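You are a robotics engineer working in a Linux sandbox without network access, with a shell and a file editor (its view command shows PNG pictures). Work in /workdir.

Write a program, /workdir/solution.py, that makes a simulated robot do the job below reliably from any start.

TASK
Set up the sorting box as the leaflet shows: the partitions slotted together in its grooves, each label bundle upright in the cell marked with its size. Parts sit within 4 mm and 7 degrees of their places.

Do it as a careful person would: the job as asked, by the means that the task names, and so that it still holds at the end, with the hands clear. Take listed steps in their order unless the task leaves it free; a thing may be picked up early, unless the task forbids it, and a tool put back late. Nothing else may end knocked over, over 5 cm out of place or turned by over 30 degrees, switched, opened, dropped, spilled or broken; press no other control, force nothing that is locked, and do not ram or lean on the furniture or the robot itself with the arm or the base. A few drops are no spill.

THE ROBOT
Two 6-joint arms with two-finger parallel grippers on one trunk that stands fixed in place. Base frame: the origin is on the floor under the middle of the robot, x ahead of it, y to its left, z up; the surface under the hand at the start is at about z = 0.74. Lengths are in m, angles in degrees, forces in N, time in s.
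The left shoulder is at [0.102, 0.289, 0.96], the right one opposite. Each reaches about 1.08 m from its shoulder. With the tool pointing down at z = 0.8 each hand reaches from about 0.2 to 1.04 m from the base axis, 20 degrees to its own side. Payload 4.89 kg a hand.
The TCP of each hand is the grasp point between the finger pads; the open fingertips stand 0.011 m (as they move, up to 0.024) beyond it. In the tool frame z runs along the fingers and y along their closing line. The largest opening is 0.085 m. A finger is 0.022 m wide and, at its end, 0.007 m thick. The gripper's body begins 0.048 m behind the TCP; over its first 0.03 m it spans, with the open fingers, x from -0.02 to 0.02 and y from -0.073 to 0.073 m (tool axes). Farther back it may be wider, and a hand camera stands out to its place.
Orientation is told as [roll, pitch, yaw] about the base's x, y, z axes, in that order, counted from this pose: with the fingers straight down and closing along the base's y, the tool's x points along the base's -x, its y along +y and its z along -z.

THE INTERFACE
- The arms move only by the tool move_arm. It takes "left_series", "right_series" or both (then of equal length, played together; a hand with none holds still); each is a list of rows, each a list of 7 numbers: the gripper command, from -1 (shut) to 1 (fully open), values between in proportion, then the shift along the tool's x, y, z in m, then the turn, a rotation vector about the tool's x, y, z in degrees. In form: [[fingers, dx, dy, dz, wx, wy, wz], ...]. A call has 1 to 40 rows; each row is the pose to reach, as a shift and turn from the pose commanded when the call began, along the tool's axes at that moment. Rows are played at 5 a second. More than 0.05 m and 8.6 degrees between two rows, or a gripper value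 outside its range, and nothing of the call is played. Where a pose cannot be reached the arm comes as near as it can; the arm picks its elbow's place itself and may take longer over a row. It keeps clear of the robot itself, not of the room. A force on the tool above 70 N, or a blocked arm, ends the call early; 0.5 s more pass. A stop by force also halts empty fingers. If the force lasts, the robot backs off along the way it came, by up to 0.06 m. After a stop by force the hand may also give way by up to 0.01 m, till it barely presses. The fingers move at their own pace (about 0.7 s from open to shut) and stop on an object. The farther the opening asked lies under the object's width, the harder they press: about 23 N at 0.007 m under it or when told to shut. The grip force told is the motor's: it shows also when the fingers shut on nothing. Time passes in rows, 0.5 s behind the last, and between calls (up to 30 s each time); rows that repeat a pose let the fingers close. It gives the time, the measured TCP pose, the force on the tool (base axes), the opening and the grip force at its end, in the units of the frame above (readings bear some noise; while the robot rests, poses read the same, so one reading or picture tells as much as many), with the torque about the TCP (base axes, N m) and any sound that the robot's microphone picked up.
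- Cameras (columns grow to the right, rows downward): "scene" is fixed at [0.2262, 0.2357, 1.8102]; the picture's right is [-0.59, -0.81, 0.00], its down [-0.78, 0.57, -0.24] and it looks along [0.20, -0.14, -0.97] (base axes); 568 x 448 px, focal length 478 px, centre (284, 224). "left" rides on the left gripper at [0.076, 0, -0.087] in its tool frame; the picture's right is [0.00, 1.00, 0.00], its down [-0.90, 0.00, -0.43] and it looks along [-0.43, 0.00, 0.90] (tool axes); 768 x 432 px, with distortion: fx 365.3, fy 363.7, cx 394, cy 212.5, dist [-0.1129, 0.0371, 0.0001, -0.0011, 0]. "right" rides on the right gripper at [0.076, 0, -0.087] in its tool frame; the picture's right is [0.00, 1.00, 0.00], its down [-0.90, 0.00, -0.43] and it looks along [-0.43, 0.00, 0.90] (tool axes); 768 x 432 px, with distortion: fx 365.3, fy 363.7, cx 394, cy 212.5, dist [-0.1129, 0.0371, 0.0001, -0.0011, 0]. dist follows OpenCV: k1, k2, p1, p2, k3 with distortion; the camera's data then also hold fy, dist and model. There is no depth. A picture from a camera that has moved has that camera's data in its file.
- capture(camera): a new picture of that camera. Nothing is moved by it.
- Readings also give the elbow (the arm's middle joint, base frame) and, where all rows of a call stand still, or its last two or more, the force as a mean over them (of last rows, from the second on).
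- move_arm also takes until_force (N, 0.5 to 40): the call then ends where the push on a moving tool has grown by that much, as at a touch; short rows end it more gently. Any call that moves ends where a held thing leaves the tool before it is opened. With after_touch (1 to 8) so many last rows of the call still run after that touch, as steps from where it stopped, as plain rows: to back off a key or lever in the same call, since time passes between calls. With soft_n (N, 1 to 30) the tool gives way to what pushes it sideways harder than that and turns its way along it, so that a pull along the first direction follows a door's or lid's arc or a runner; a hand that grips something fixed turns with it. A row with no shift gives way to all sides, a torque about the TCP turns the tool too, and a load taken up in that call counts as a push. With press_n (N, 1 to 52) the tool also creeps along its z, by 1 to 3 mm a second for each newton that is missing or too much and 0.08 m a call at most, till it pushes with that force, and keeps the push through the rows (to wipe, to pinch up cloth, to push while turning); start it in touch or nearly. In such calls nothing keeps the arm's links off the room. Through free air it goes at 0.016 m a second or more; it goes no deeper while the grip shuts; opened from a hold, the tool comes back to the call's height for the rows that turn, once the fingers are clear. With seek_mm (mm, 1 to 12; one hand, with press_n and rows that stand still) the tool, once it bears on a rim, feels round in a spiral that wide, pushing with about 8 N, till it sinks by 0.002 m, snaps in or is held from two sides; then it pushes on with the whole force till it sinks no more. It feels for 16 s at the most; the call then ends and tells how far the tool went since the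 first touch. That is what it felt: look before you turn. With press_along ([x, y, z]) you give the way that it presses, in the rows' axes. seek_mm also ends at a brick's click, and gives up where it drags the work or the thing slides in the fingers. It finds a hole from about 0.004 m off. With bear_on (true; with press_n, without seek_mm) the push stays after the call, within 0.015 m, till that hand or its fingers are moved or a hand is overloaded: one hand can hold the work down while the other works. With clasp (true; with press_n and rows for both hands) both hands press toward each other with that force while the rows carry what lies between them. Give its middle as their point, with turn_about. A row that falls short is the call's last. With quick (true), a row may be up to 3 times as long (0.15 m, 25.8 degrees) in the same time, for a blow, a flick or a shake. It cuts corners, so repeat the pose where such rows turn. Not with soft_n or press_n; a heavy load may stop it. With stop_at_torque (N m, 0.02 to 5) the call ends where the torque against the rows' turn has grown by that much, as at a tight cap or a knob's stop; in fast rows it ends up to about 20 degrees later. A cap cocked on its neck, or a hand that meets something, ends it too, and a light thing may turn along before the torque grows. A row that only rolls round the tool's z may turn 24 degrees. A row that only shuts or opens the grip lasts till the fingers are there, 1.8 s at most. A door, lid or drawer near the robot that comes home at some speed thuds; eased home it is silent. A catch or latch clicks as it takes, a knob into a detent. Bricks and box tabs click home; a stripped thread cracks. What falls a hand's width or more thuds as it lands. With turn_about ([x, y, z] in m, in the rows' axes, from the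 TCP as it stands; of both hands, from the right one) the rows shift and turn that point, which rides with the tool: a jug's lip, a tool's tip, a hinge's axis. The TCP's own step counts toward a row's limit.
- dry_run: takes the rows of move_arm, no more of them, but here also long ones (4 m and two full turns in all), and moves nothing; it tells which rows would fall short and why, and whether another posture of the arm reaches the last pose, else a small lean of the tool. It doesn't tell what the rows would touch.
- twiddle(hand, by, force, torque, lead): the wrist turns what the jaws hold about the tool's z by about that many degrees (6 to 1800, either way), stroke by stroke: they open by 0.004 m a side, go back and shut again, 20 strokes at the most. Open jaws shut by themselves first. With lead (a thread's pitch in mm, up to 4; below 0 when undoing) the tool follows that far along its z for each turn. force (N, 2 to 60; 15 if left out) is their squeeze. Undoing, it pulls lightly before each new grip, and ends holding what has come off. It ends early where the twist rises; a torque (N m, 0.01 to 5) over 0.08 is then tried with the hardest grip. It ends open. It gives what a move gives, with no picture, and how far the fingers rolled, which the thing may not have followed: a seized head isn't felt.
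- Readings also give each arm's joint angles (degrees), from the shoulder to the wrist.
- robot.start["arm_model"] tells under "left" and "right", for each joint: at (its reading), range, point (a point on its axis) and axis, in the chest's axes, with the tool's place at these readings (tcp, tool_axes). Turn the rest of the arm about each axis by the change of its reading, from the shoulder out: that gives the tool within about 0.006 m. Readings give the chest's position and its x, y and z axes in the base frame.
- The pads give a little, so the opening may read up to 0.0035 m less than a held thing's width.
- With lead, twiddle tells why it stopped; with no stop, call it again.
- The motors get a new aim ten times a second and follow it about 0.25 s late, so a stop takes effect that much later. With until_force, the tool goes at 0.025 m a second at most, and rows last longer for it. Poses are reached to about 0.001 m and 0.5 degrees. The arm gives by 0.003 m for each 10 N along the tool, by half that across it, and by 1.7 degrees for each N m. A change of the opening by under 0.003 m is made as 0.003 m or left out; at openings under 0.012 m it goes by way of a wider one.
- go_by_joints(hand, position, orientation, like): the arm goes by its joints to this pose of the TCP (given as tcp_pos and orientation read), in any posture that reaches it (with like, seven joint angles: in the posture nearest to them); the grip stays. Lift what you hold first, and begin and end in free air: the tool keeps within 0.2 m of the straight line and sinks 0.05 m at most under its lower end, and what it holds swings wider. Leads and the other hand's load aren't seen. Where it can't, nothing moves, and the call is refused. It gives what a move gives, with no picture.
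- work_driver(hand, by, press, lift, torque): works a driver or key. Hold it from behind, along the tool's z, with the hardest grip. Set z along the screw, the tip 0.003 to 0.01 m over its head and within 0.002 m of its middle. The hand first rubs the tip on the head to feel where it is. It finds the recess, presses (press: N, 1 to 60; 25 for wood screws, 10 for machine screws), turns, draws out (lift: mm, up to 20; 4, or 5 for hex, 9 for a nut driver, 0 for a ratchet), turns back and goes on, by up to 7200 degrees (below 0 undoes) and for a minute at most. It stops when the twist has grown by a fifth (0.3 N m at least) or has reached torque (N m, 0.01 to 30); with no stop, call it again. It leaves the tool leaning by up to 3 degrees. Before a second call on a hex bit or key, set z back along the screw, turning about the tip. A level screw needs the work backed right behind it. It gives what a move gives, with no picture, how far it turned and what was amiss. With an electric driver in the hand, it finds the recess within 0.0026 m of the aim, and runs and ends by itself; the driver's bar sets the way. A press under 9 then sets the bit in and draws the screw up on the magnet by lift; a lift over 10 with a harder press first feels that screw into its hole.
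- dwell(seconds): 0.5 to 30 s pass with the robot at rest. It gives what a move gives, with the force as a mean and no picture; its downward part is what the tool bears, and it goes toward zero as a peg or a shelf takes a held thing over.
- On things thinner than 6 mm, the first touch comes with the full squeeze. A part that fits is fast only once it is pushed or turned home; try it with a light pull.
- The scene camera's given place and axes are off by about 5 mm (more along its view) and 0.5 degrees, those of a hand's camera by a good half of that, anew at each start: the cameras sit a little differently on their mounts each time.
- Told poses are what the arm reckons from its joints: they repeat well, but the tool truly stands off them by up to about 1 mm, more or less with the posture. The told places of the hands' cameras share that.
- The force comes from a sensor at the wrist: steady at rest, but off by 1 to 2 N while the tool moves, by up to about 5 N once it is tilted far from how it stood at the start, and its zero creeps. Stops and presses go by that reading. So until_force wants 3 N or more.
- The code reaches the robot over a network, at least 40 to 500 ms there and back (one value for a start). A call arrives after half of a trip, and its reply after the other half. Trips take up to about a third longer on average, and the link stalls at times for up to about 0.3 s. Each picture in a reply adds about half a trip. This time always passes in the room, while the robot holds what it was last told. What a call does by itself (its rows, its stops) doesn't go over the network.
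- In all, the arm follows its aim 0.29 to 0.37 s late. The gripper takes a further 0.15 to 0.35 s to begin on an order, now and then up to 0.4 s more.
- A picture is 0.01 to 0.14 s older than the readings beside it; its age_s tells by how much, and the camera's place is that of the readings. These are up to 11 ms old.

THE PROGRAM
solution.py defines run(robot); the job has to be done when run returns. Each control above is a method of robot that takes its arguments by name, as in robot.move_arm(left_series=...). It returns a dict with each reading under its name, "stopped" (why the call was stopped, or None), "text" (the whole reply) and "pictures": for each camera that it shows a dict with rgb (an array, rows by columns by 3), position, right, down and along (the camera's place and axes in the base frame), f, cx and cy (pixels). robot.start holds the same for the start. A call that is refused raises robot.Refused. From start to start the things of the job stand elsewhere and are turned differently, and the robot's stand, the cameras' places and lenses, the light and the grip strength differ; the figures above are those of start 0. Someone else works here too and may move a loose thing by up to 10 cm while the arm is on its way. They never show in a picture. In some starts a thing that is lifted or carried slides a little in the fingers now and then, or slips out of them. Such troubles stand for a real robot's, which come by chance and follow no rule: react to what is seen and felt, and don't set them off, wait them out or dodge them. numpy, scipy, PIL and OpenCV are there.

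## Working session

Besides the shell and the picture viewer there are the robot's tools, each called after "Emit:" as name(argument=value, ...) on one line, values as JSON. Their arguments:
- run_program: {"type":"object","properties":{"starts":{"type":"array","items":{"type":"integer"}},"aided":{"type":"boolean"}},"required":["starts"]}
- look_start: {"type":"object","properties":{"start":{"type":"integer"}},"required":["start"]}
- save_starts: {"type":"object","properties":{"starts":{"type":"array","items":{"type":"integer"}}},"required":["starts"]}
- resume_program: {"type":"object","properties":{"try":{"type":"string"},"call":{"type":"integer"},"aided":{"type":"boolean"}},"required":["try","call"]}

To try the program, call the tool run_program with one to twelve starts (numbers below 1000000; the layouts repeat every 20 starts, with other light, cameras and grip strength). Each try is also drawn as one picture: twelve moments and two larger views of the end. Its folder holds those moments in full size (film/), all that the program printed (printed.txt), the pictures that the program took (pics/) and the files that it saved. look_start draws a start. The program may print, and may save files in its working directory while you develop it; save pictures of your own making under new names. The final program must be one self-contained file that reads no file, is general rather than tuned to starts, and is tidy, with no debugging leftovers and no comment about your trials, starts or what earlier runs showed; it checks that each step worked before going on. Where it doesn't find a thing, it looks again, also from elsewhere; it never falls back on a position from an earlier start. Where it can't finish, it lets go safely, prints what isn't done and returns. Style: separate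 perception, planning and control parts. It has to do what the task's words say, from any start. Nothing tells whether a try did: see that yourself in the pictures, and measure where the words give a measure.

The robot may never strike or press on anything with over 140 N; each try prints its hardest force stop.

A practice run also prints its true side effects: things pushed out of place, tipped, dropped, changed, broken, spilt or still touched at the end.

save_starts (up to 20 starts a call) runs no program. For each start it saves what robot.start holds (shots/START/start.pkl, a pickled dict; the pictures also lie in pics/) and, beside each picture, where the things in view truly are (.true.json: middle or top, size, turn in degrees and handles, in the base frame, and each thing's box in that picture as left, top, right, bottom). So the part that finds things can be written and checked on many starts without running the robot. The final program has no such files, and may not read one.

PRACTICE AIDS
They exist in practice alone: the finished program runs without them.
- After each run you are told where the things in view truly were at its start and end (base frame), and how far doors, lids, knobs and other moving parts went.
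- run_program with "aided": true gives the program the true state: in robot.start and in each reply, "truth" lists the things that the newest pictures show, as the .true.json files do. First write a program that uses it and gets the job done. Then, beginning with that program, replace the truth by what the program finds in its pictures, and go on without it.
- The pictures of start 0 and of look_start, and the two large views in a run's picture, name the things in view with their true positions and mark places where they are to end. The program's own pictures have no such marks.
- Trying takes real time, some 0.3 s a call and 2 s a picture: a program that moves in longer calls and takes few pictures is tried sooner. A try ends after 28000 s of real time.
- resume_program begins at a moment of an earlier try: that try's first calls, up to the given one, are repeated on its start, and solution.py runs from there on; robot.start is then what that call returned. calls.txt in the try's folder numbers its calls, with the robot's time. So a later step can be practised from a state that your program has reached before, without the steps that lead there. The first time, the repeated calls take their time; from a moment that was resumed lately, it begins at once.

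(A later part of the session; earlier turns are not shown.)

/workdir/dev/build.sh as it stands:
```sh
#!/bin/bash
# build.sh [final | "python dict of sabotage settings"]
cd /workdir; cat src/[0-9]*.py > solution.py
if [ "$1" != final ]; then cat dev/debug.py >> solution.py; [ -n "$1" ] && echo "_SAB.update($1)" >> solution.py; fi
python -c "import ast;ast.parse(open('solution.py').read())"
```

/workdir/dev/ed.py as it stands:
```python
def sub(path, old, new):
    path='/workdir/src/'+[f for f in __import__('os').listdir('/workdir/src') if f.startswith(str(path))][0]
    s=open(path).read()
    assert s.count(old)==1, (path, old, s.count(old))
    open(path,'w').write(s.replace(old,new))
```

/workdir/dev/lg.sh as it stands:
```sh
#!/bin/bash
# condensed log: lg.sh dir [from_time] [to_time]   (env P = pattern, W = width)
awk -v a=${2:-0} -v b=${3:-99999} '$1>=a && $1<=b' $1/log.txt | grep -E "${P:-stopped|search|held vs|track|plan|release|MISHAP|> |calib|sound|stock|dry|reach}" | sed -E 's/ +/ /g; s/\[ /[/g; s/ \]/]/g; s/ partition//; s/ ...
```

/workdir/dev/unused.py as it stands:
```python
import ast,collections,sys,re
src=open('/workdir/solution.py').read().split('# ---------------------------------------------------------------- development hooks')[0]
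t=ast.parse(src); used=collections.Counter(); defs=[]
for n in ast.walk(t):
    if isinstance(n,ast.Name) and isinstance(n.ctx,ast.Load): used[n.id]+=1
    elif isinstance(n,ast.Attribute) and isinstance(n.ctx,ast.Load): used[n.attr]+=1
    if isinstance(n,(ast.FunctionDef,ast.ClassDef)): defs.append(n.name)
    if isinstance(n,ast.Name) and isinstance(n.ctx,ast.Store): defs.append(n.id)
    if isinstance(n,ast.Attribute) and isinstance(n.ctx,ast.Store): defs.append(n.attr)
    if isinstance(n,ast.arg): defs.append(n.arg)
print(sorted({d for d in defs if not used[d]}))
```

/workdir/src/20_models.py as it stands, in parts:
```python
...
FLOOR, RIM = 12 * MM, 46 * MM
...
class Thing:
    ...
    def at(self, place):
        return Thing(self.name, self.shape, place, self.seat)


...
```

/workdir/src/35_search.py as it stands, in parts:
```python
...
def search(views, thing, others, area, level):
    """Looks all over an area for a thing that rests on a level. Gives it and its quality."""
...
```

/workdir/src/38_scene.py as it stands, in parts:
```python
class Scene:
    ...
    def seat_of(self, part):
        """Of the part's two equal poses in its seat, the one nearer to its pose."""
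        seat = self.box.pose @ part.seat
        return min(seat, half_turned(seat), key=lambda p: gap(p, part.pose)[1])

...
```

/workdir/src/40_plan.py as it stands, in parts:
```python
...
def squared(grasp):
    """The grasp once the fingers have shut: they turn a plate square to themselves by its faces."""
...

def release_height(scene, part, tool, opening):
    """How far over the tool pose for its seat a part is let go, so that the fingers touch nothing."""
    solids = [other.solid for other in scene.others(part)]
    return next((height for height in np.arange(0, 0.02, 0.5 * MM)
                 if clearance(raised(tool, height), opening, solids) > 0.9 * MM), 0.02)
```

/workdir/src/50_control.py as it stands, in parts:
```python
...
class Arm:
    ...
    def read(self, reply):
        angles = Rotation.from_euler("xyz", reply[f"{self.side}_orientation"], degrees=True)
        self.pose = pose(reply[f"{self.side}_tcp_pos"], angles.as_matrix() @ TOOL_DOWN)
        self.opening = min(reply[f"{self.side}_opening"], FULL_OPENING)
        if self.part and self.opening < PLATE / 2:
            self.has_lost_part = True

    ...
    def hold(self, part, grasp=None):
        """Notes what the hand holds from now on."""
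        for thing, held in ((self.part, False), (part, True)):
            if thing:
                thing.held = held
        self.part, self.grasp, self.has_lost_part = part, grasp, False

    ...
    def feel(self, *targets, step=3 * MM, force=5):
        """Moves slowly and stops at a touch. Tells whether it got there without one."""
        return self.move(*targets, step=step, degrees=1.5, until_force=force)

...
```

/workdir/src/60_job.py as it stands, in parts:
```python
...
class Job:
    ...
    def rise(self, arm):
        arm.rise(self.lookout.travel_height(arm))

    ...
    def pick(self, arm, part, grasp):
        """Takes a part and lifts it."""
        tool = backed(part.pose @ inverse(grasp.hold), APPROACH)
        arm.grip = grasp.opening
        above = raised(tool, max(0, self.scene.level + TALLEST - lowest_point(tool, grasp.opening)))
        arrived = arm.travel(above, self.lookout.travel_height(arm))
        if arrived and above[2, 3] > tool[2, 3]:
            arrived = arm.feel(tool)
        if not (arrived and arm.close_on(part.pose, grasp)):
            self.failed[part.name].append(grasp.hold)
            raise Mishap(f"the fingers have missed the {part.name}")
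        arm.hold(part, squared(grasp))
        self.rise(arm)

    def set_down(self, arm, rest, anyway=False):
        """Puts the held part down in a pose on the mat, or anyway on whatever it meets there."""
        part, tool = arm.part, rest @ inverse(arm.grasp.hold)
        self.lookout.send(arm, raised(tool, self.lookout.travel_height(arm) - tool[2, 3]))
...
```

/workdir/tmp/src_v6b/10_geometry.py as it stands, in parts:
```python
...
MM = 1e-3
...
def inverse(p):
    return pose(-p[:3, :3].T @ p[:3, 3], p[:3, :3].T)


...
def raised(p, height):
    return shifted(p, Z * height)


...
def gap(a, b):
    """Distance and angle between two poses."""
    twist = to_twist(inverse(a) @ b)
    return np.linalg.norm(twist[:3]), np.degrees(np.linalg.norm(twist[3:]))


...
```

Emit:
run_program(starts=[83,93,95,82,88,87])

```text
start 83: the program ran to its end; ended at 1295 s after 605 calls; force stops 0; side effects: none; picture: runs/021_start83/film.png
truly, at the start (base frame, m): long partition middle [0.505, 0.068, 0.766], turned -90.0 degrees; cross partition middle [0.43, 0.068, 0.77], turned -90.0 degrees; cross partition middle [0.355, 0.068, 0.77], turned -90.0 degrees; label bundle middle [0.515, -0.047, 0.773], turned 48.0 degrees; label bundle middle [0.247, -0.138, 0.755], turned -126.0 degrees; label bundle middle [0.435, -0.225, 0.773], turned -92.0 degrees; label bundle middle [0.539, -0.179, 0.773], turned 115.0 degrees; label bundle middle [0.458, -0.329, 0.773], turned -176.0 degrees; label bundle middle [0.286, -0.031, 0.773], turned 97.0 degrees; red t-shirt middle [0.586, -0.477, 0.767], its own corners (two of the hem, then the upper outer ends) [[0.675, -0.458, 0.746], [0.604, -0.399, 0.759], [0.53, -0.39, 0.755], [0.621, -0.579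, 0.745]], the middle of its top edge [0.478, -0.445, 0.758], 24% lying open; sorting box leaflet middle [0.742, -0.111, 0.873], turned -96.0 degrees; folded teal t-shirt middle [0.435, 0.286, 0.77], turned -89.0 degrees; sorting box middle [0.43, -0.095, 0.772], turned -90.0 degrees; folded teal t-shirt middle [0.441, 0.292, 0.75], turned -91.0 degrees; sorting board middle [0.425, -0.09, 0.749], turned -90.0 degrees; shirt tray middle [0.47, -0.485, 0.76], turned -90.0 degrees
truly, at the end (base frame, m): long partition middle [0.428, -0.094, 0.778], turned -89.0 degrees; cross partition middle [0.428, -0.07, 0.782], turned 1.0 degrees; cross partition middle [0.429, -0.119, 0.782], turned 1.0 degrees; label bundle middle [0.445, -0.046, 0.785], turned -89.0 degrees; label bundle middle [0.447, -0.094, 0.785], turned -89.0 degrees; label bundle middle [0.448, -0.142, 0.785], turned -89.0 degrees; label bundle middle [0.41, -0.046, 0.785], turned -88.0 degrees; label bundle middle [0.409, -0.094, 0.785], turned -89.0 degrees; label bundle middle [0.411, -0.142, 0.785], turned -88.0 degrees
UNWOUND right [ 0.4 -0.3  0.2] [ 0.   0.1 -0.1]
SABOTAGE right cross partition carry 0.29
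Trying again: the right cross partition has slipped out of the fingers.
UNWOUND left [ 0.2 -0.3 -0.2] [0.1 0.2 0.1]
SABOTAGE box belief bundle M [16.8 18.5  0. ]
SABOTAGE bundle M entry 0.48
Trying again: the bundle M has slipped out of the fingers.
Trying again: the box is not where it was.
Trying again: the fingers have missed the bundle L.
SABOTAGE bundle XL carry 0.59
Trying again: the bundle XL has slipped out of the fingers.
All parts are in their places.
calls 605 pics 145 cpu 119

start 93: the program ran to its end; ended at 1452 s after 645 calls; force stops 0; side effects: none; picture: runs/021_start93/film.png
truly, at the start (base frame, m): long partition middle [0.555, 0.168, 0.766], turned -90.0 degrees; cross partition middle [0.48, 0.168, 0.77], turned -90.0 degrees; cross partition middle [0.405, 0.168, 0.77], turned -90.0 degrees; label bundle middle [0.407, -0.222, 0.773], turned -43.0 degrees; label bundle middle [0.587, -0.047, 0.773], turned 31.0 degrees; label bundle middle [0.576, -0.119, 0.773], turned -93.0 degrees; label bundle middle [0.347, -0.115, 0.773], turned -112.0 degrees; label bundle middle [0.497, -0.175, 0.773], turned -50.0 degrees; label bundle middle [0.324, 0.05, 0.77], turned -52.0 degrees; folded teal t-shirt middle [0.485, 0.386, 0.77], turned -89.0 degrees; folded teal t-shirt middle [0.491, 0.391, 0.75], turned -91.0 degrees; sorting box middle [0.48, 0.005, 0.772], turned -90.0 degrees; sorting box leaflet middle [0.741, 0.054, 0.873], turned -89.0 degrees; sorting board middle [0.475, 0.01, 0.749], turned -90.0 degrees; red t-shirt middle [0.635, -0.378, 0.767], its own corners (two of the hem, then the upper outer ends) [[0.724, -0.358, 0.746], [0.654, -0.299, 0.759], [0.58, -0.29, 0.755], [0.67, -0.479, 0.745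]], the middle of its top edge [0.528, -0.345, 0.758], 24% lying open; shirt tray middle [0.52, -0.385, 0.76], turned -90.0 degrees
truly, at the end (base frame, m): long partition middle [0.463, 0.001, 0.778], turned -94.0 degrees; cross partition middle [0.462, -0.023, 0.782], turned 176.0 degrees; cross partition middle [0.465, 0.025, 0.782], turned -4.0 degrees; label bundle middle [0.485, 0.046, 0.785], turned 86.0 degrees; label bundle middle [0.482, -0.001, 0.785], turned -94.0 degrees; label bundle middle [0.477, -0.048, 0.785], turned -94.0 degrees; label bundle middle [0.449, 0.048, 0.785], turned -94.0 degrees; label bundle middle [0.445, 0.002, 0.785], turned -94.0 degrees; label bundle middle [0.441, -0.046, 0.785], turned -94.0 degrees
UNWOUND right [-0.  -0.1 -0.3] [0.1 0.  0.1]
SABOTAGE long partition carry 0.27
Trying again: the long partition has slipped out of the fingers.
SABOTAGE left cross partition carry 0.23
Trying again: the left cross partition has slipped out of the fingers.
UNWOUND left [-0.   0.1  0. ] [0.  0.  0.1]
SABOTAGE right cross partition entry 0.84
Trying again: the right cross partition has slipped out of the fingers.
Trying again: the box is not where it was.
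Trying again: the right cross partition has slipped out of the fingers.
SABOTAGE bundle XXL carry 0.35
Trying again: the bundle XXL has slipped out of the fingers.
Trying again: the bundle XXL has slipped out of the fingers.
Trying again: the bundle XXXL has slipped out of the fingers.
All parts are in their places.
calls 645 pics 163 cpu 149

start 95: the program ran to its end; ended at 1041 s after 493 calls; force stops 0; side effects: none; picture: runs/021_start95/film.png
truly, at the start (base frame, m): long partition middle [0.505, 0.168, 0.766], turned -90.0 degrees; cross partition middle [0.43, 0.168, 0.77], turned -90.0 degrees; cross partition middle [0.355, 0.168, 0.77], turned -90.0 degrees; label bundle middle [0.554, 0.151, 0.773], turned -117.0 degrees; label bundle middle [0.554, -0.199, 0.773], turned -72.0 degrees; label bundle middle [0.308, -0.006, 0.773], turned -87.0 degrees; label bundle middle [0.392, 0.126, 0.773], turned -178.0 degrees; label bundle middle [0.52, -0.001, 0.773], turned -115.0 degrees; label bundle middle [0.537, -0.064, 0.773], turned 95.0 degrees; sorting box leaflet middle [0.747, -0.012, 0.873], turned -77.0 degrees; sorting box middle [0.43, 0.005, 0.772], turned -90.0 degrees; folded teal t-shirt middle [0.435, 0.386, 0.77], turned -89.0 degrees; red t-shirt middle [0.585, -0.378, 0.767], its own corners (two of the hem, then the upper outer ends) [[0.674, -0.358, 0.746], [0.604, -0.299, 0.759], [0.53, -0.29, 0.755], [0.62, -0.479, 0.745]], the middle of its top edge [0.478, -0.345, 0.758], 24% lying open; folded teal t-shirt middle [0.441, 0.391, 0.75], turned -91.0 degrees; sorting board middle [0.425, 0.01, 0.749], turned -90.0 degrees; shirt tray middle [0.47, -0.385, 0.76], turned -90.0 degrees
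truly, at the end (base frame, m): long partition middle [0.431, 0.005, 0.778], turned -90.0 degrees; cross partition middle [0.431, -0.019, 0.782], turned 0.0 degrees; cross partition middle [0.431, 0.029, 0.782], turned 180.0 degrees; label bundle middle [0.449, 0.054, 0.785], turned -90.0 degrees; label bundle middle [0.449, 0.006, 0.785], turned -89.0 degrees; label bundle middle [0.449, -0.043, 0.785], turned -91.0 degrees; label bundle middle [0.413, 0.054, 0.785], turned -89.0 degrees; label bundle middle [0.413, 0.005, 0.785], turned -91.0 degrees; label bundle middle [0.413, -0.043, 0.785], turned -90.0 degrees
UNWOUND right [ 0.3 -0.4 -0.2] [-0.1 -0.1 -0. ]
SABOTAGE box belief left cross partition [8.  0.8 0. ]
SABOTAGE left cross partition carry 0.4
Trying again: the left cross partition has slipped out of the fingers.
UNWOUND left [-0.   0.4  0.2] [0.3 0.  0.2]
SABOTAGE right cross partition carry 0.9
Trying again: the right cross partition has slipped out of the fingers.
SABOTAGE bundle L carry 0.61
Trying again: the bundle L has slipped out of the fingers.
SABOTAGE bundle XXL entry 0.54
Trying again: the bundle XXL has slipped out of the fingers.
SABOTAGE bundle XXXL entry 0.59
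Trying again: the bundle XXXL has slipped out of the fingers.
All parts are in their places.
calls 493 pics 117 cpu 103

start 82: the program ran to its end; ended at 1116 s after 513 calls; force stops 0; side effects: none; picture: runs/021_start82/film.png
truly, at the start (base frame, m): long partition middle [0.605, 0.168, 0.766], turned -90.0 degrees; cross partition middle [0.53, 0.168, 0.77], turned -90.0 degrees; cross partition middle [0.455, 0.168, 0.77], turned -90.0 degrees; label bundle middle [0.702, -0.167, 0.755], turned 106.0 degrees; label bundle middle [0.534, -0.138, 0.773], turned 148.0 degrees; label bundle middle [0.626, -0.053, 0.773], turned 123.0 degrees; label bundle middle [0.39, 0.092, 0.773], turned -171.0 degrees; label bundle middle [0.648, 0.102, 0.773], turned -60.0 degrees; label bundle middle [0.346, -0.233, 0.755], turned -56.0 degrees; sorting box middle [0.53, 0.005, 0.772], turned -90.0 degrees; folded teal t-shirt middle [0.535, 0.386, 0.77], turned -89.0 degrees; sorting board middle [0.525, 0.01, 0.749], turned -90.0 degrees; folded teal t-shirt middle [0.541, 0.391, 0.75], turned -91.0 degrees; sorting box leaflet middle [0.811, 0.074, 0.873], turned -93.0 degrees; red t-shirt middle [0.685, -0.378, 0.767], its own corners (two of the hem, then the upper outer ends) [[0.774, -0.358, 0.746], [0.704, -0.299, 0.759], [0.63, -0.29, 0.755], [0.72, -0.479, 0.745]], the middle of its top edge [0.578, -0.345, 0.758], 24% lying open; shirt tray middle [0.57, -0.385, 0.76], turned -90.0 degrees
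truly, at the end (base frame, m): long partition middle [0.528, 0.007, 0.778], turned -90.0 degrees; cross partition middle [0.527, 0.031, 0.782], turned 0.0 degrees; cross partition middle [0.528, -0.017, 0.782], turned 1.0 degrees; label bundle middle [0.545, 0.055, 0.785], turned -90.0 degrees; label bundle middle [0.546, 0.006, 0.785], turned -90.0 degrees; label bundle middle [0.546, -0.041, 0.785], turned -90.0 degrees; label bundle middle [0.509, 0.055, 0.785], turned -90.0 degrees; label bundle middle [0.51, 0.007, 0.785], turned -90.0 degrees; label bundle middle [0.51, -0.041, 0.785], turned -90.0 degrees
UNWOUND right [ 0.5 -0.7 -0.4] [-0.3 -0.1  0.1]
SABOTAGE long partition entry 0.67
Trying again: the long partition has slipped out of the fingers.
SABOTAGE left cross partition carry 0.85
Trying again: the left cross partition has slipped out of the fingers.
UNWOUND left [0.6 0.4 0.2] [ 0.   0.  -0.1]
SABOTAGE right cross partition carry 0.92
Trying again: the right cross partition has slipped out of the fingers.
SABOTAGE box belief bundle S [  5.3 -24.4   0. ]
Trying again: the box is not where it was.
SABOTAGE bundle XL entry 0.62
Trying again: the bundle XL has slipped out of the fingers.
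SABOTAGE bundle XXL carry 0.68
Trying again: the bundle XXL has slipped out of the fingers.
SABOTAGE bundle XXXL carry 0.51
Trying again: the bundle XXXL has slipped out of the fingers.
All parts are in their places.
calls 513 pics 122 cpu 121

start 88: the program ran to its end; ended at 888 s after 467 calls; force stops 0; side effects: none; picture: runs/021_start88/film.png
truly, at the start (base frame, m): long partition middle [0.505, 0.118, 0.766], turned -90.0 degrees; cross partition middle [0.43, 0.118, 0.77], turned -90.0 degrees; cross partition middle [0.355, 0.118, 0.77], turned -90.0 degrees; label bundle middle [0.42, -0.2, 0.773], turned 107.0 degrees; label bundle middle [0.558, -0.194, 0.773], turned -83.0 degrees; label bundle middle [0.327, -0.118, 0.773], turned 151.0 degrees; label bundle middle [0.489, -0.258, 0.773], turned 121.0 degrees; label bundle middle [0.321, -0.031, 0.773], turned -156.0 degrees; label bundle middle [0.266, -0.268, 0.769], turned 172.0 degrees; sorting box leaflet middle [0.716, -0.07, 0.873], turned -83.0 degrees; red t-shirt middle [0.586, -0.427, 0.767], its own corners (two of the hem, then the upper outer ends) [[0.675, -0.408, 0.746], [0.604, -0.349, 0.759], [0.53, -0.34, 0.755], [0.621, -0.529, 0.745]], the middle of its top edge [0.478, -0.395, 0.758], 24% lying open; sorting box middle [0.43, -0.045, 0.772], turned -90.0 degrees; shirt tray middle [0.47, -0.435, 0.76], turned -90.0 degrees; sorting board middle [0.425, -0.04, 0.749], turned -90.0 degrees; yellow t-shirt middle [0.36, -0.427, 0.766], its own corners (two of the hem, then the upper outer ends) [[0.416, -0.382, 0.76], [0.414, -0.414, 0.745], [0.357, -0.399, 0.745], [0.414, -0.531, 0.745]], the middle of its top edge [0.326, -0.443, 0.748], 23%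 lying open; folded teal t-shirt middle [0.435, 0.336, 0.77], turned -89.0 degrees
truly, at the end (base frame, m): long partition middle [0.427, -0.045, 0.778], turned -90.0 degrees; cross partition middle [0.427, -0.021, 0.782], turned 0.0 degrees; cross partition middle [0.427, -0.069, 0.782], turned 180.0 degrees; label bundle middle [0.445, 0.003, 0.785], turned -90.0 degrees; label bundle middle [0.445, -0.045, 0.785], turned -90.0 degrees; label bundle middle [0.445, -0.093, 0.785], turned -90.0 degrees; label bundle middle [0.409, 0.003, 0.785], turned -90.0 degrees; label bundle middle [0.409, -0.045, 0.785], turned -90.0 degrees; label bundle middle [0.409, -0.092, 0.785], turned -91.0 degrees
UNWOUND right [ 0.4 -0.   0. ] [-0.2  0.1  0. ]
SABOTAGE long partition carry 0.9
Trying again: the long partition has slipped out of the fingers.
SABOTAGE right cross partition entry 0.29
Trying again: the right cross partition has slipped out of the fingers.
UNWOUND left [-0.2  0.1  0.1] [ 0.1  0.1 -0.1]
SABOTAGE box belief bundle S [-62.   32.4   0. ]
Trying again: the box is not where it was.
All parts are in their places.
calls 467 pics 117 cpu 93

start 87: the program ran to its end; ended at 1261 s after 523 calls; force stops 0; side effects: none; picture: runs/021_start87/film.png
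truly, at the start (base frame, m): long partition middle [0.555, 0.218, 0.766], turned -90.0 degrees; cross partition middle [0.48, 0.218, 0.77], turned -90.0 degrees; cross partition middle [0.405, 0.218, 0.77], turned -90.0 degrees; label bundle middle [0.345, -0.043, 0.773], turned -91.0 degrees; label bundle middle [0.572, -0.096, 0.773], turned 111.0 degrees; label bundle middle [0.4, -0.075, 0.773], turned 53.0 degrees; label bundle middle [0.353, 0.179, 0.773], turned -61.0 degrees; label bundle middle [0.366, 0.095, 0.773], turned -133.0 degrees; label bundle middle [0.556, 0.063, 0.773], turned 101.0 degrees; folded teal t-shirt middle [0.485, 0.436, 0.77], turned -89.0 degrees; sorting box leaflet middle [0.76, 0.036, 0.873], turned -98.0 degrees; sorting box middle [0.48, 0.055, 0.772], turned -90.0 degrees; folded teal t-shirt middle [0.491, 0.441, 0.75], turned -91.0 degrees; sorting board middle [0.475, 0.06, 0.749], turned -90.0 degrees; red t-shirt middle [0.635, -0.328, 0.767], its own corners (two of the hem, then the upper outer ends) [[0.724, -0.308, 0.746], [0.654, -0.249, 0.759], [0.58, -0.24, 0.755], [0.67, -0.429, 0.745]], the middle of its top edge [0.528, -0.295, 0.758], 24% lying open; shirt tray middle [0.52, -0.335, 0.76], turned -90.0 degrees
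truly, at the end (base frame, m): long partition middle [0.48, 0.055, 0.778], turned 90.0 degrees; cross partition middle [0.48, 0.031, 0.782], turned 0.0 degrees; cross partition middle [0.479, 0.078, 0.782], turned 0.0 degrees; label bundle middle [0.499, 0.102, 0.785], turned 90.0 degrees; label bundle middle [0.498, 0.055, 0.785], turned -90.0 degrees; label bundle middle [0.498, 0.007, 0.785], turned -90.0 degrees; label bundle middle [0.461, 0.102, 0.785], turned -91.0 degrees; label bundle middle [0.461, 0.055, 0.785], turned -90.0 degrees; label bundle middle [0.462, 0.007, 0.785], turned -89.0 degrees
UNWOUND right [-0.2 -0.4 -0.1] [-0.1 -0.1  0.1]
SABOTAGE box belief long partition [ 14.4 -20.5   0. ]
SABOTAGE long partition carry 0.39
Trying again: the long partition has slipped out of the fingers.
UNWOUND left [0.  0.1 0. ] [-0.1 -0.  -0. ]
Trying again: the box is not where it was.
SABOTAGE left cross partition carry 0.55
Trying again: the left cross partition has slipped out of the fingers.
SABOTAGE right cross partition entry 0.52
Trying again: the right cross partition has slipped out of the fingers.
Trying again: the fingers have missed the bundle M.
SABOTAGE bundle M carry 0.64
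Trying again: the bundle M has slipped out of the fingers.
SABOTAGE bundle XXXL carry 0.95
Trying again: the bundle XXXL has slipped out of the fingers.
All parts are in their places.
calls 523 pics 145 cpu 162
```

```bash
cd /workdir && grep -n "MISHAP" runs/021_start93/log.txt | cut -c1-100; W=200 P="follow box q... \[ ?-?[1-9]|stopped|search|plan|MISHAP|> |held vs" dev/lg.sh runs/021_start93 330 620 | head -70
```

```text
60:  96.7 MISHAP the long partition has slipped out of the fingers
142: 222.1 MISHAP the left cross partition has slipped out of the fingers
255: 411.8 MISHAP the right cross partition has slipped out of the fingers
295: 482.4 MISHAP the box is not where it was
328: 527.2 MISHAP the right cross partition has slipped out of the fingers
608: 957.3 MISHAP the bundle XXL has slipped out of the fingers
748:1202.1 MISHAP the bundle XXL has slipped out of the fingers
828:1327.8 MISHAP the bundle XXXL has slipped out of the fingers
 340.9 held vs seat True [0.5 0.6 54.3] [-0. 6.3 0.2] dbg12
 344.1 held vs seat True [0.5 0.8 47.8] [0. 6.2 0.2] dbg13
 348.3 held vs seat True [0.7 -0.1 33.5] [0. 6.5 0.3] dbg14
 351.7 held vs seat True [0.4 0. 26.5] [0.1 0.7 0.2] dbg15
 363.6 > install right cross
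 363.6 > look_at right cross
 380.6 plan left right cross ('grasp', '[0. 0. 59.4] [180. 0. 0.]', 3, 23, 'cost 0.2', False)
 380.6 > pick left right cross
 392.9 > insert
 411.8 MISHAP the right cross has slipped out of the fingers
 411.8 > recover
 416.4 > look_round right cross
 443.8 search_fallen right cross q1.04 [480.4 -17.9 782.4] [-10. 0. 179.7] dbg18
 443.8 > look_at right cross
 457.6 plan left right cross ('grasp', '[0. 0. 59.4] [180. 0. 0.]', 3, 23, 'cost 0.0', False)
 457.6 > pick left right cross
 470.4 > insert
 482.4 MISHAP the box is not where it was
 482.4 > recover
 487.8 > survey
 498.4 search box q0.99 [463.5 1.5 749.] [0.1 0.1 -93.5]
 518.1 > insert
 527.2 #230 l rows 16 at [457.2 -37.6 905.7] off [-5.1 -15.3 -24.8] [-0.2 0.8 -14.2] op 0.0 F [-0.9 0.1 0.6] j7 48 STOP12 held thing left the tool; the comma
 527.2 MISHAP the right cross has slipped out of the fingers
 527.2 > recover
 529.5 > look_round right cross
 548.0 search_fallen right cross q1.05 [436.1 -31.8 797.2] [85.6 32.9 33.] dbg21
 548.0 > look_at right cross
 564.0 plan left right cross None
 571.6 plan right right cross ('grasp', '[-26.9 17. 39.2] [34.5 -106.8 106.8]', 34, 54, 'cost 3.3', False)
 571.6 > pick right right cross
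 592.6 > hand_over
```

```bash
cd /workdir && awk '$1>=443 && $1<=488' runs/021_start93/log.txt | sed -E 's/ +/ /g' | cut -c1-200; ls runs/021_start93 | grep -E "dbg_01[89]|dbg_020"
```

```text
 443.8 #193 l rows 13 at [479. -17.8 889.9] off [ 0.1 0.2 -0.4] [ 0.3 -0.1 -0. ] op 85.0 F [-1. 0.7 0.6] j7 33 
 443.8 #194 capture left
 443.8 follow box q0.88 [0.1 0.1 0. ] [0. 0. 0.]
 443.8 search_fallen right cross partition q1.04 [480.4 -17.9 782.4] [-10. 0. 179.7] dbg18
 443.8 follow right cross partition q0.71 [-2.9 1.2 -0.6] [ 2. -1.2 -0.4]
 443.8 > look_at right cross partition
 454.0 #196 l rows 12 at [477.7 -17.7 889.8] off [ 0.3 -0.3 -0.3] [-0. -0.4 -0.3] op 85.0 F [-0.5 1.1 0.6] j7 -46 
 454.0 #197 capture left
 457.6 #198 l rows 13 at [477.8 -17.8 889.4] off [0.2 0.1 0.1] [-0.1 -0.1 -0.1] op 85.0 F [-0.7 0.4 0.2] j7 34 
 457.6 #199 capture left
 457.6 follow right cross partition q1.07 [ 0.1 0. -0.3] [-0.1 -0.2 -0.1]
 457.6 track right cross partition True seated False [-1.1 -0.1 20.6] [-0. 6.1 0.1] dbg19
 457.6 plan left right cross partition ('grasp', '[ 0. 0. 59.4] [180. 0. 0.]', 3, 23, 'cost 0.0', False)
 457.6 > pick left right cross partition
 460.9 #201 l rows 5 at [469.5 -18. 876. ] off [ 0.7 0.1 -0.2] [-0.2 -0.3 -0.2] op 22.7 F [-0.5 0.2 0.7] j7 36 
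 464.0 #202 l rows 11 feel at [473.3 -18.4 840.8] off [ 0.7 -0.3 0.2] [-0.2 -0.2 -0.2] op 22.7 F [-0.5 0.5 0.5] j7 35 
 466.4 #203 l rows 5 at [473.4 -18.4 840.9] off [ 0.5 -0.3 0.1] [ 0.1 0.3 -0.2] op 2.9 F [-0.2 0.6 0.7] j7 35 
 468.7 #204 l rows 7 at [473.9 -17.9 860.8] off [-0.1 0.3 0.2] [ 0.1 0.2 -0.1] op 2.9 F [-0.7 0.7 -2. ] j7 35 
 470.4 #205 l rows 4 at [473.9 -18. 889.4] off [-0.1 0.1 0.1] [ 0.1 0.1 -0.1] op 2.9 F [-0.1 0.8 -2.2] j7 35 
 470.4 > insert
 472.2 #206 l rows 5 at [473. -18.3 880.4] off [-0. -0.2 0.1] [-0. -0.1 0.2] op 2.9 F [-1.4 0.5 -2.1] j7 35 
 477.2 #207 r rows 21 at [ 515.6 -328.2 998.9] off [-0.7 0.7 0.5] [-0.3 0.2 0.2] op 43.6 F [1.2 0.1 0.2] j7 -96 
 479.9 #208 r rows 9 at [ 605.1 -171.9 931.4] off [ 0.1 -0.2 0.5] [-0.1 0.1 0.2] op 43.6 F [ 1.5 -0.1 0.7] j7 -130 
 482.4 #209 l rows 8 feel at [473.2 -17.8 868.9] off [-0.3 0.3 -0.4] [-0. -0.1 0.2] op 3.2 F [-0.8 0.8 -1.3] j7 35 
 482.4 #210 capture left
 482.4 #211 capture right
 482.4 follow box q0.22 [-2.5 -5.6 -0. ] [ 0. -0. -0.]
 482.4 MISHAP the box is not where it was
 482.4 > recover
 487.8 #214 l rows 7 at [472.8 -18.1 888.9] off [ 0.2 -0. -0.4] [-0. -0.1 0.2] op 3.2 F [-0.4 0.2 -2.4] j7 35 
 487.8 > survey
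dbg_018_fallen.jpg
dbg_019_track.jpg
dbg_020_stock.jpg
```

View /workdir/runs/021_start93/dbg_018_fallen.jpg

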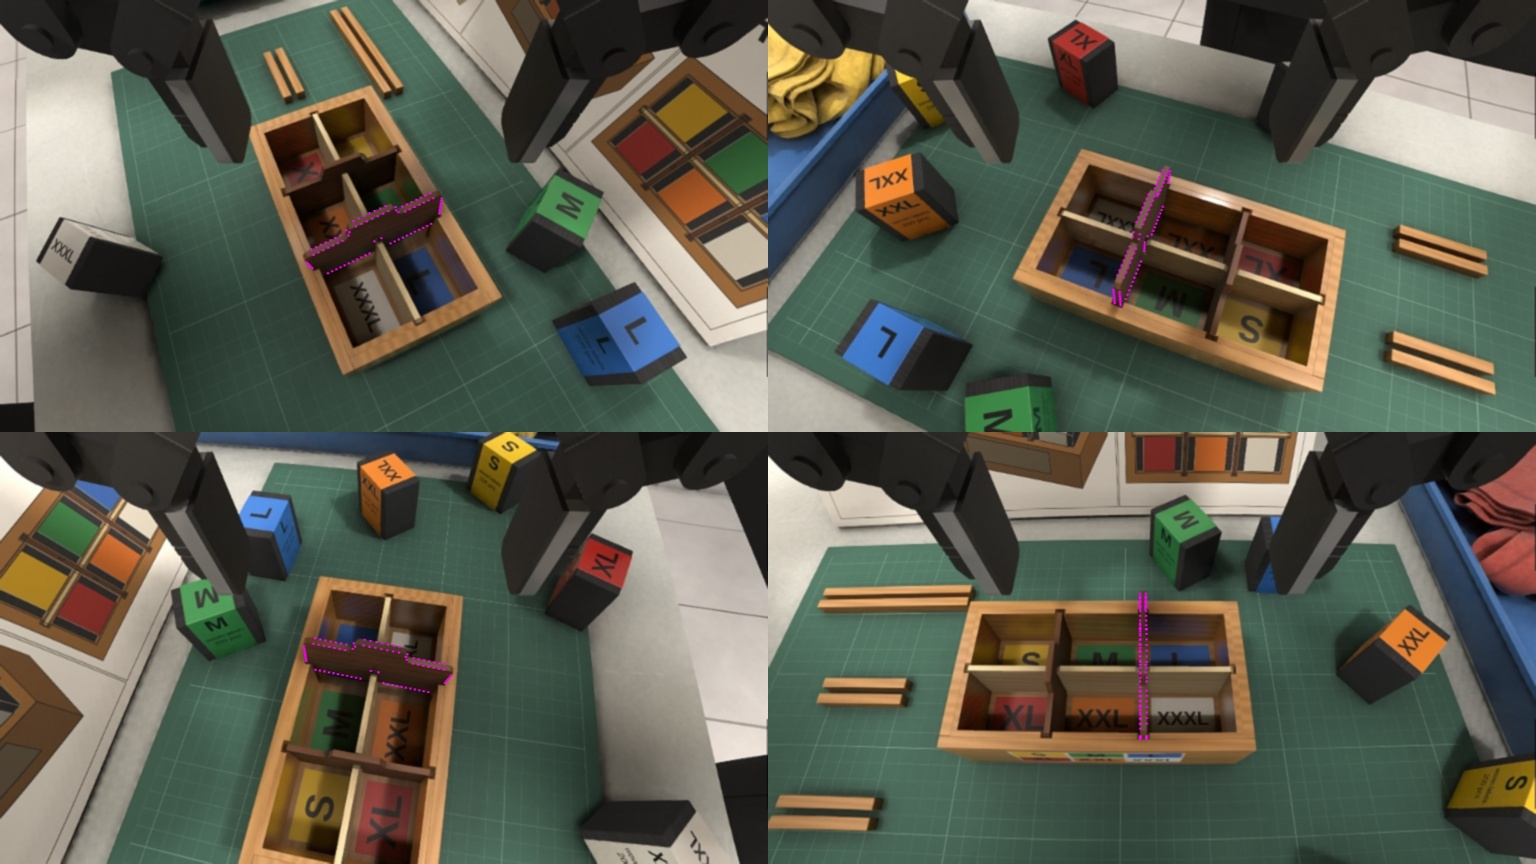

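```bash
cd /workdir && cat > dev/t26.py <<'EOF'
import glob,re,numpy as np,collections
D=collections.defaultdict(list)
for f in sorted(glob.glob('/workdir/runs/01[89]*/log.txt')+glob.glob('/workdir/runs/02*/log.txt')):
    L=open(f).read().split('\n')
    for i,l in enumerate(L):
        if '> pick' in l:
            M=[]
            for m in L[i+1:i+14]:
                if '> ' in m or 'MISHAP' in m: break
                g=re.search(r'rows (\d+)( feel)? at \[(.*?)\].* op ([\d.]+) F \[(.*?)\]',m)
                if g: M.append((int(g[1]),bool(g[2]),np.array(g[3].split(),float),float(g[4]),np.array(g[5].split(),float)))
            k=[j for j,m in enumerate(M) if m[1]]
            if not k: continue
            pre=M[k[-1]]; R=M[k[-1]+1:]
            c=[j for j,m in enumerate(R) if m[0]==5 and m[3]<pre[3]-3]
            if not c or len(R)<c[0]+2: continue
            up=R[c[0]+1]; kind='bundle' if 'bundle' in l else 'plate'
            D[kind].append((up[4][2]-pre[4][2],up[4][2],R[-1][4][2],f[14:25],l.split()[0]))
for k,v in D.items():
    for col in range(3): print(k,len(v),col,np.percentile([x[col] for x in v],[0,1,10,50,90,99,100]).round(1))
    print([(round(x[1],1),x[2],x[3],x[4]) for x in sorted(v,key=lambda x:x[1])[:6]])
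EOF
python dev/t26.py; grep -B12 "missed the bundle" runs/021_start87/log.txt runs/021_start83/log.txt | grep -E "plan|rows|track" | sed -E 's/ +/ /g' | cut -c19-200
```

```text
plate 152 0 [-2.5 -2.  -1.1 -0.7 -0.2  0.2  0.3]
plate 152 1 [-2.1 -1.9 -1.1 -0.4  0.1  0.4  0.5]
plate 152 2 [-2.2 -1.7 -1.  -0.4  0.1  0.6  1.1]
[(np.float64(-2.1), np.float64(-1.7), '020_start87', '155.0'), (np.float64(-2.0), np.float64(-2.2), '021_start93', '457.6'), (np.float64(-1.9), np.float64(-1.0), '020_start96', '335.5'), (np.float64(-1.6), np.float64(-1.6), '020_start89', '250.3'), (np.float64(-1.6), np.float64(-1.6), '021_start93', '571.6'), (np.float64(-1.5), np.float64(-0.9), '020_start87', '510.8')]
bundle 258 0 [-1.8 -1.7 -1.3 -0.9 -0.4  0.1  0.3]
bundle 258 1 [-3.8 -2.1 -1.2 -0.6 -0.1  0.6  1.2]
bundle 258 2 [-3.7 -2.3 -1.3 -0.7 -0.1  0.5  1.1]
[(np.float64(-3.8), np.float64(-3.7), '020_start87', '887.6'), (np.float64(-2.4), np.float64(-2.3), '020_start88', '622.8'), (np.float64(-2.2), np.float64(-2.5), '021_start88', '769.1'), (np.float64(-2.0), np.float64(-2.0), '021_start83', '655.5'), (np.float64(-1.9), np.float64(-2.4), '020_start80', '1048.5'), (np.float64(-1.8), np.float64(-2.2), '019_start69', '676.9')]
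og.txt- 740.9 #295 l rows 14 at [571.9 -95.1 888.7] off [0.2 0.1 0.1] [ 0.1 -0. -0.3] op 85.0 F [-0.3 0. -0.8] j7 -34 
og.txt- 740.9 track bundle M True seated False [-151. -74.4 -12.6] [-0.7 -0. 21. ] dbg26
og.txt- 740.9 plan left bundle M ('grasp', '[ 0. 0. 34.7] [180. -0. 0.]', 30, 50, 'cost 0.0', False)
og.txt- 744.7 #298 l rows 6 at [571.6 -95. 842. ] off [ 0.2 0.7 -0.1] [-0.1 -0.3 -0. ] op 50.0 F [-0.3 -0.4 0.1] j7 -34 
og.txt- 747.8 #299 l rows 11 feel at [571.8 -95.2 806.8] off [0. 0.4 0.1] [-0.1 -0.3 -0. ] op 50.0 F [-0.2 -0.3 -0.4] j7 -34 
og.txt- 750.5 #300 l rows 5 at [571.8 -95.3 806.9] off [-0.1 0.3 0. ] [-0.1 -0.3 -0. ] op 0.0 F [ 0.1 -0.2 -0.4] j7 -34 
og.txt- 753.2 #301 l rows 5 at [571.8 -95.3 806.9] off [-0.1 0.2 0. ] [-0.1 -0.2 -0. ] op 50.3 F [-0.1 -0.3 -0.4] j7 -34 
og.txt- 755.3 #302 l rows 6 at [571.9 -95.4 841.7] off [-0.3 0.7 0.2] [-0.1 -0.2 -0. ] op 50.3 F [-0.3 0. -0.9] j7 -34 
og.txt- 820.6 #384 l rows 14 at [ 435. -226.6 889. ] off [-0.2 -0.2 0.3] [-0.2 0.1 -0. ] op 85.0 F [-0.2 0.5 0.3] j7 -43 
og.txt- 820.6 track bundle L True seated False [ 82.5 -12.8 -12. ] [ 0.5 0. -2.6] dbg35
og.txt- 820.6 plan left bundle L ('grasp', '[ 0. 0. 34.7] [ 0. 180. 0.]', 30, 50, 'cost 0.0', False)
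og.txt- 824.9 #387 l rows 6 at [ 434.3 -226.2 842.4] off [-0.1 -0.4 0.6] [-0.1 -0. 0. ] op 50.5 F [ 0.3 -0.2 1.2] j7 -42 
og.txt- 827.9 #388 l rows 11 feel at [ 434.5 -226.3 807.7] off [-0.2 -0.5 0.3] [-0.1 -0. -0.1] op 50.5 F [ 0.1 -0.3 0.7] j7 -42 
og.txt- 830.2 #389 l rows 5 at [ 434.5 -226.3 807.7] off [-0.2 -0.4 0.2] [-0. -0. -0.] op 0.0 F [-0.1 -0.2 0.7] j7 -42 
og.txt- 832.6 #390 l rows 5 at [ 434.5 -226.3 807.7] off [-0.2 -0.4 0.2] [-0. -0. -0.] op 50.5 F [-0.1 -0.3 0.7] j7 -42 
og.txt- 834.5 #391 l rows 6 at [ 434.7 -226.4 842.4] off [-0.2 0.2 0.5] [ 0.1 -0. -0. ] op 50.5 F [ 0.1 -0.2 -0.2] j7 -42 
```

```bash
cd /workdir && python - <<'EOF'
exec(open('/workdir/dev/ed.py').read())
sub(40,'''def release_height(''','''def unjammed(scene, part):
    """The part's pose, set straight if it is partly down its seat: askew, it would lift the box along."""
    seat = scene.seat_of(part)
    offset = part.middle - part.at(seat).middle
    inside = np.linalg.norm(offset[:2]) < 4 * MM and offset[2] < RIM - FLOOR - 3 * MM
    return raised(seat, offset[2] + 1 * MM) if inside and gap(seat, part.pose)[1] < 12 else None


def release_height(''')
sub(40,'''"""The part's pose, set straight if it is partly down its seat: askew, it would lift the box along."""''','''"""The straight pose of a part that is stuck on the way down to its seat; None for any other part."""''')
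sub(60,'''        arm.hold(part, squared(grasp))
        self.rise(arm)
''','''        arm.hold(part, squared(grasp))
        straight = unjammed(self.scene, part)
        if straight is not None:    # wedged, it would lift the box along
            arm.feel(straight @ inverse(arm.grasp.hold))
        self.rise(arm)
''')
EOF
python dev/unused.py; awk 'length>110{print FILENAME": "FNR}' src/*.py; dev/build.sh "dict(partition=0.7,bundle=0.25,entry=0.3,share=(0.05,0.95),box=0.3,seed=3)"
```

```text
['_', '__init__', 'run']
```

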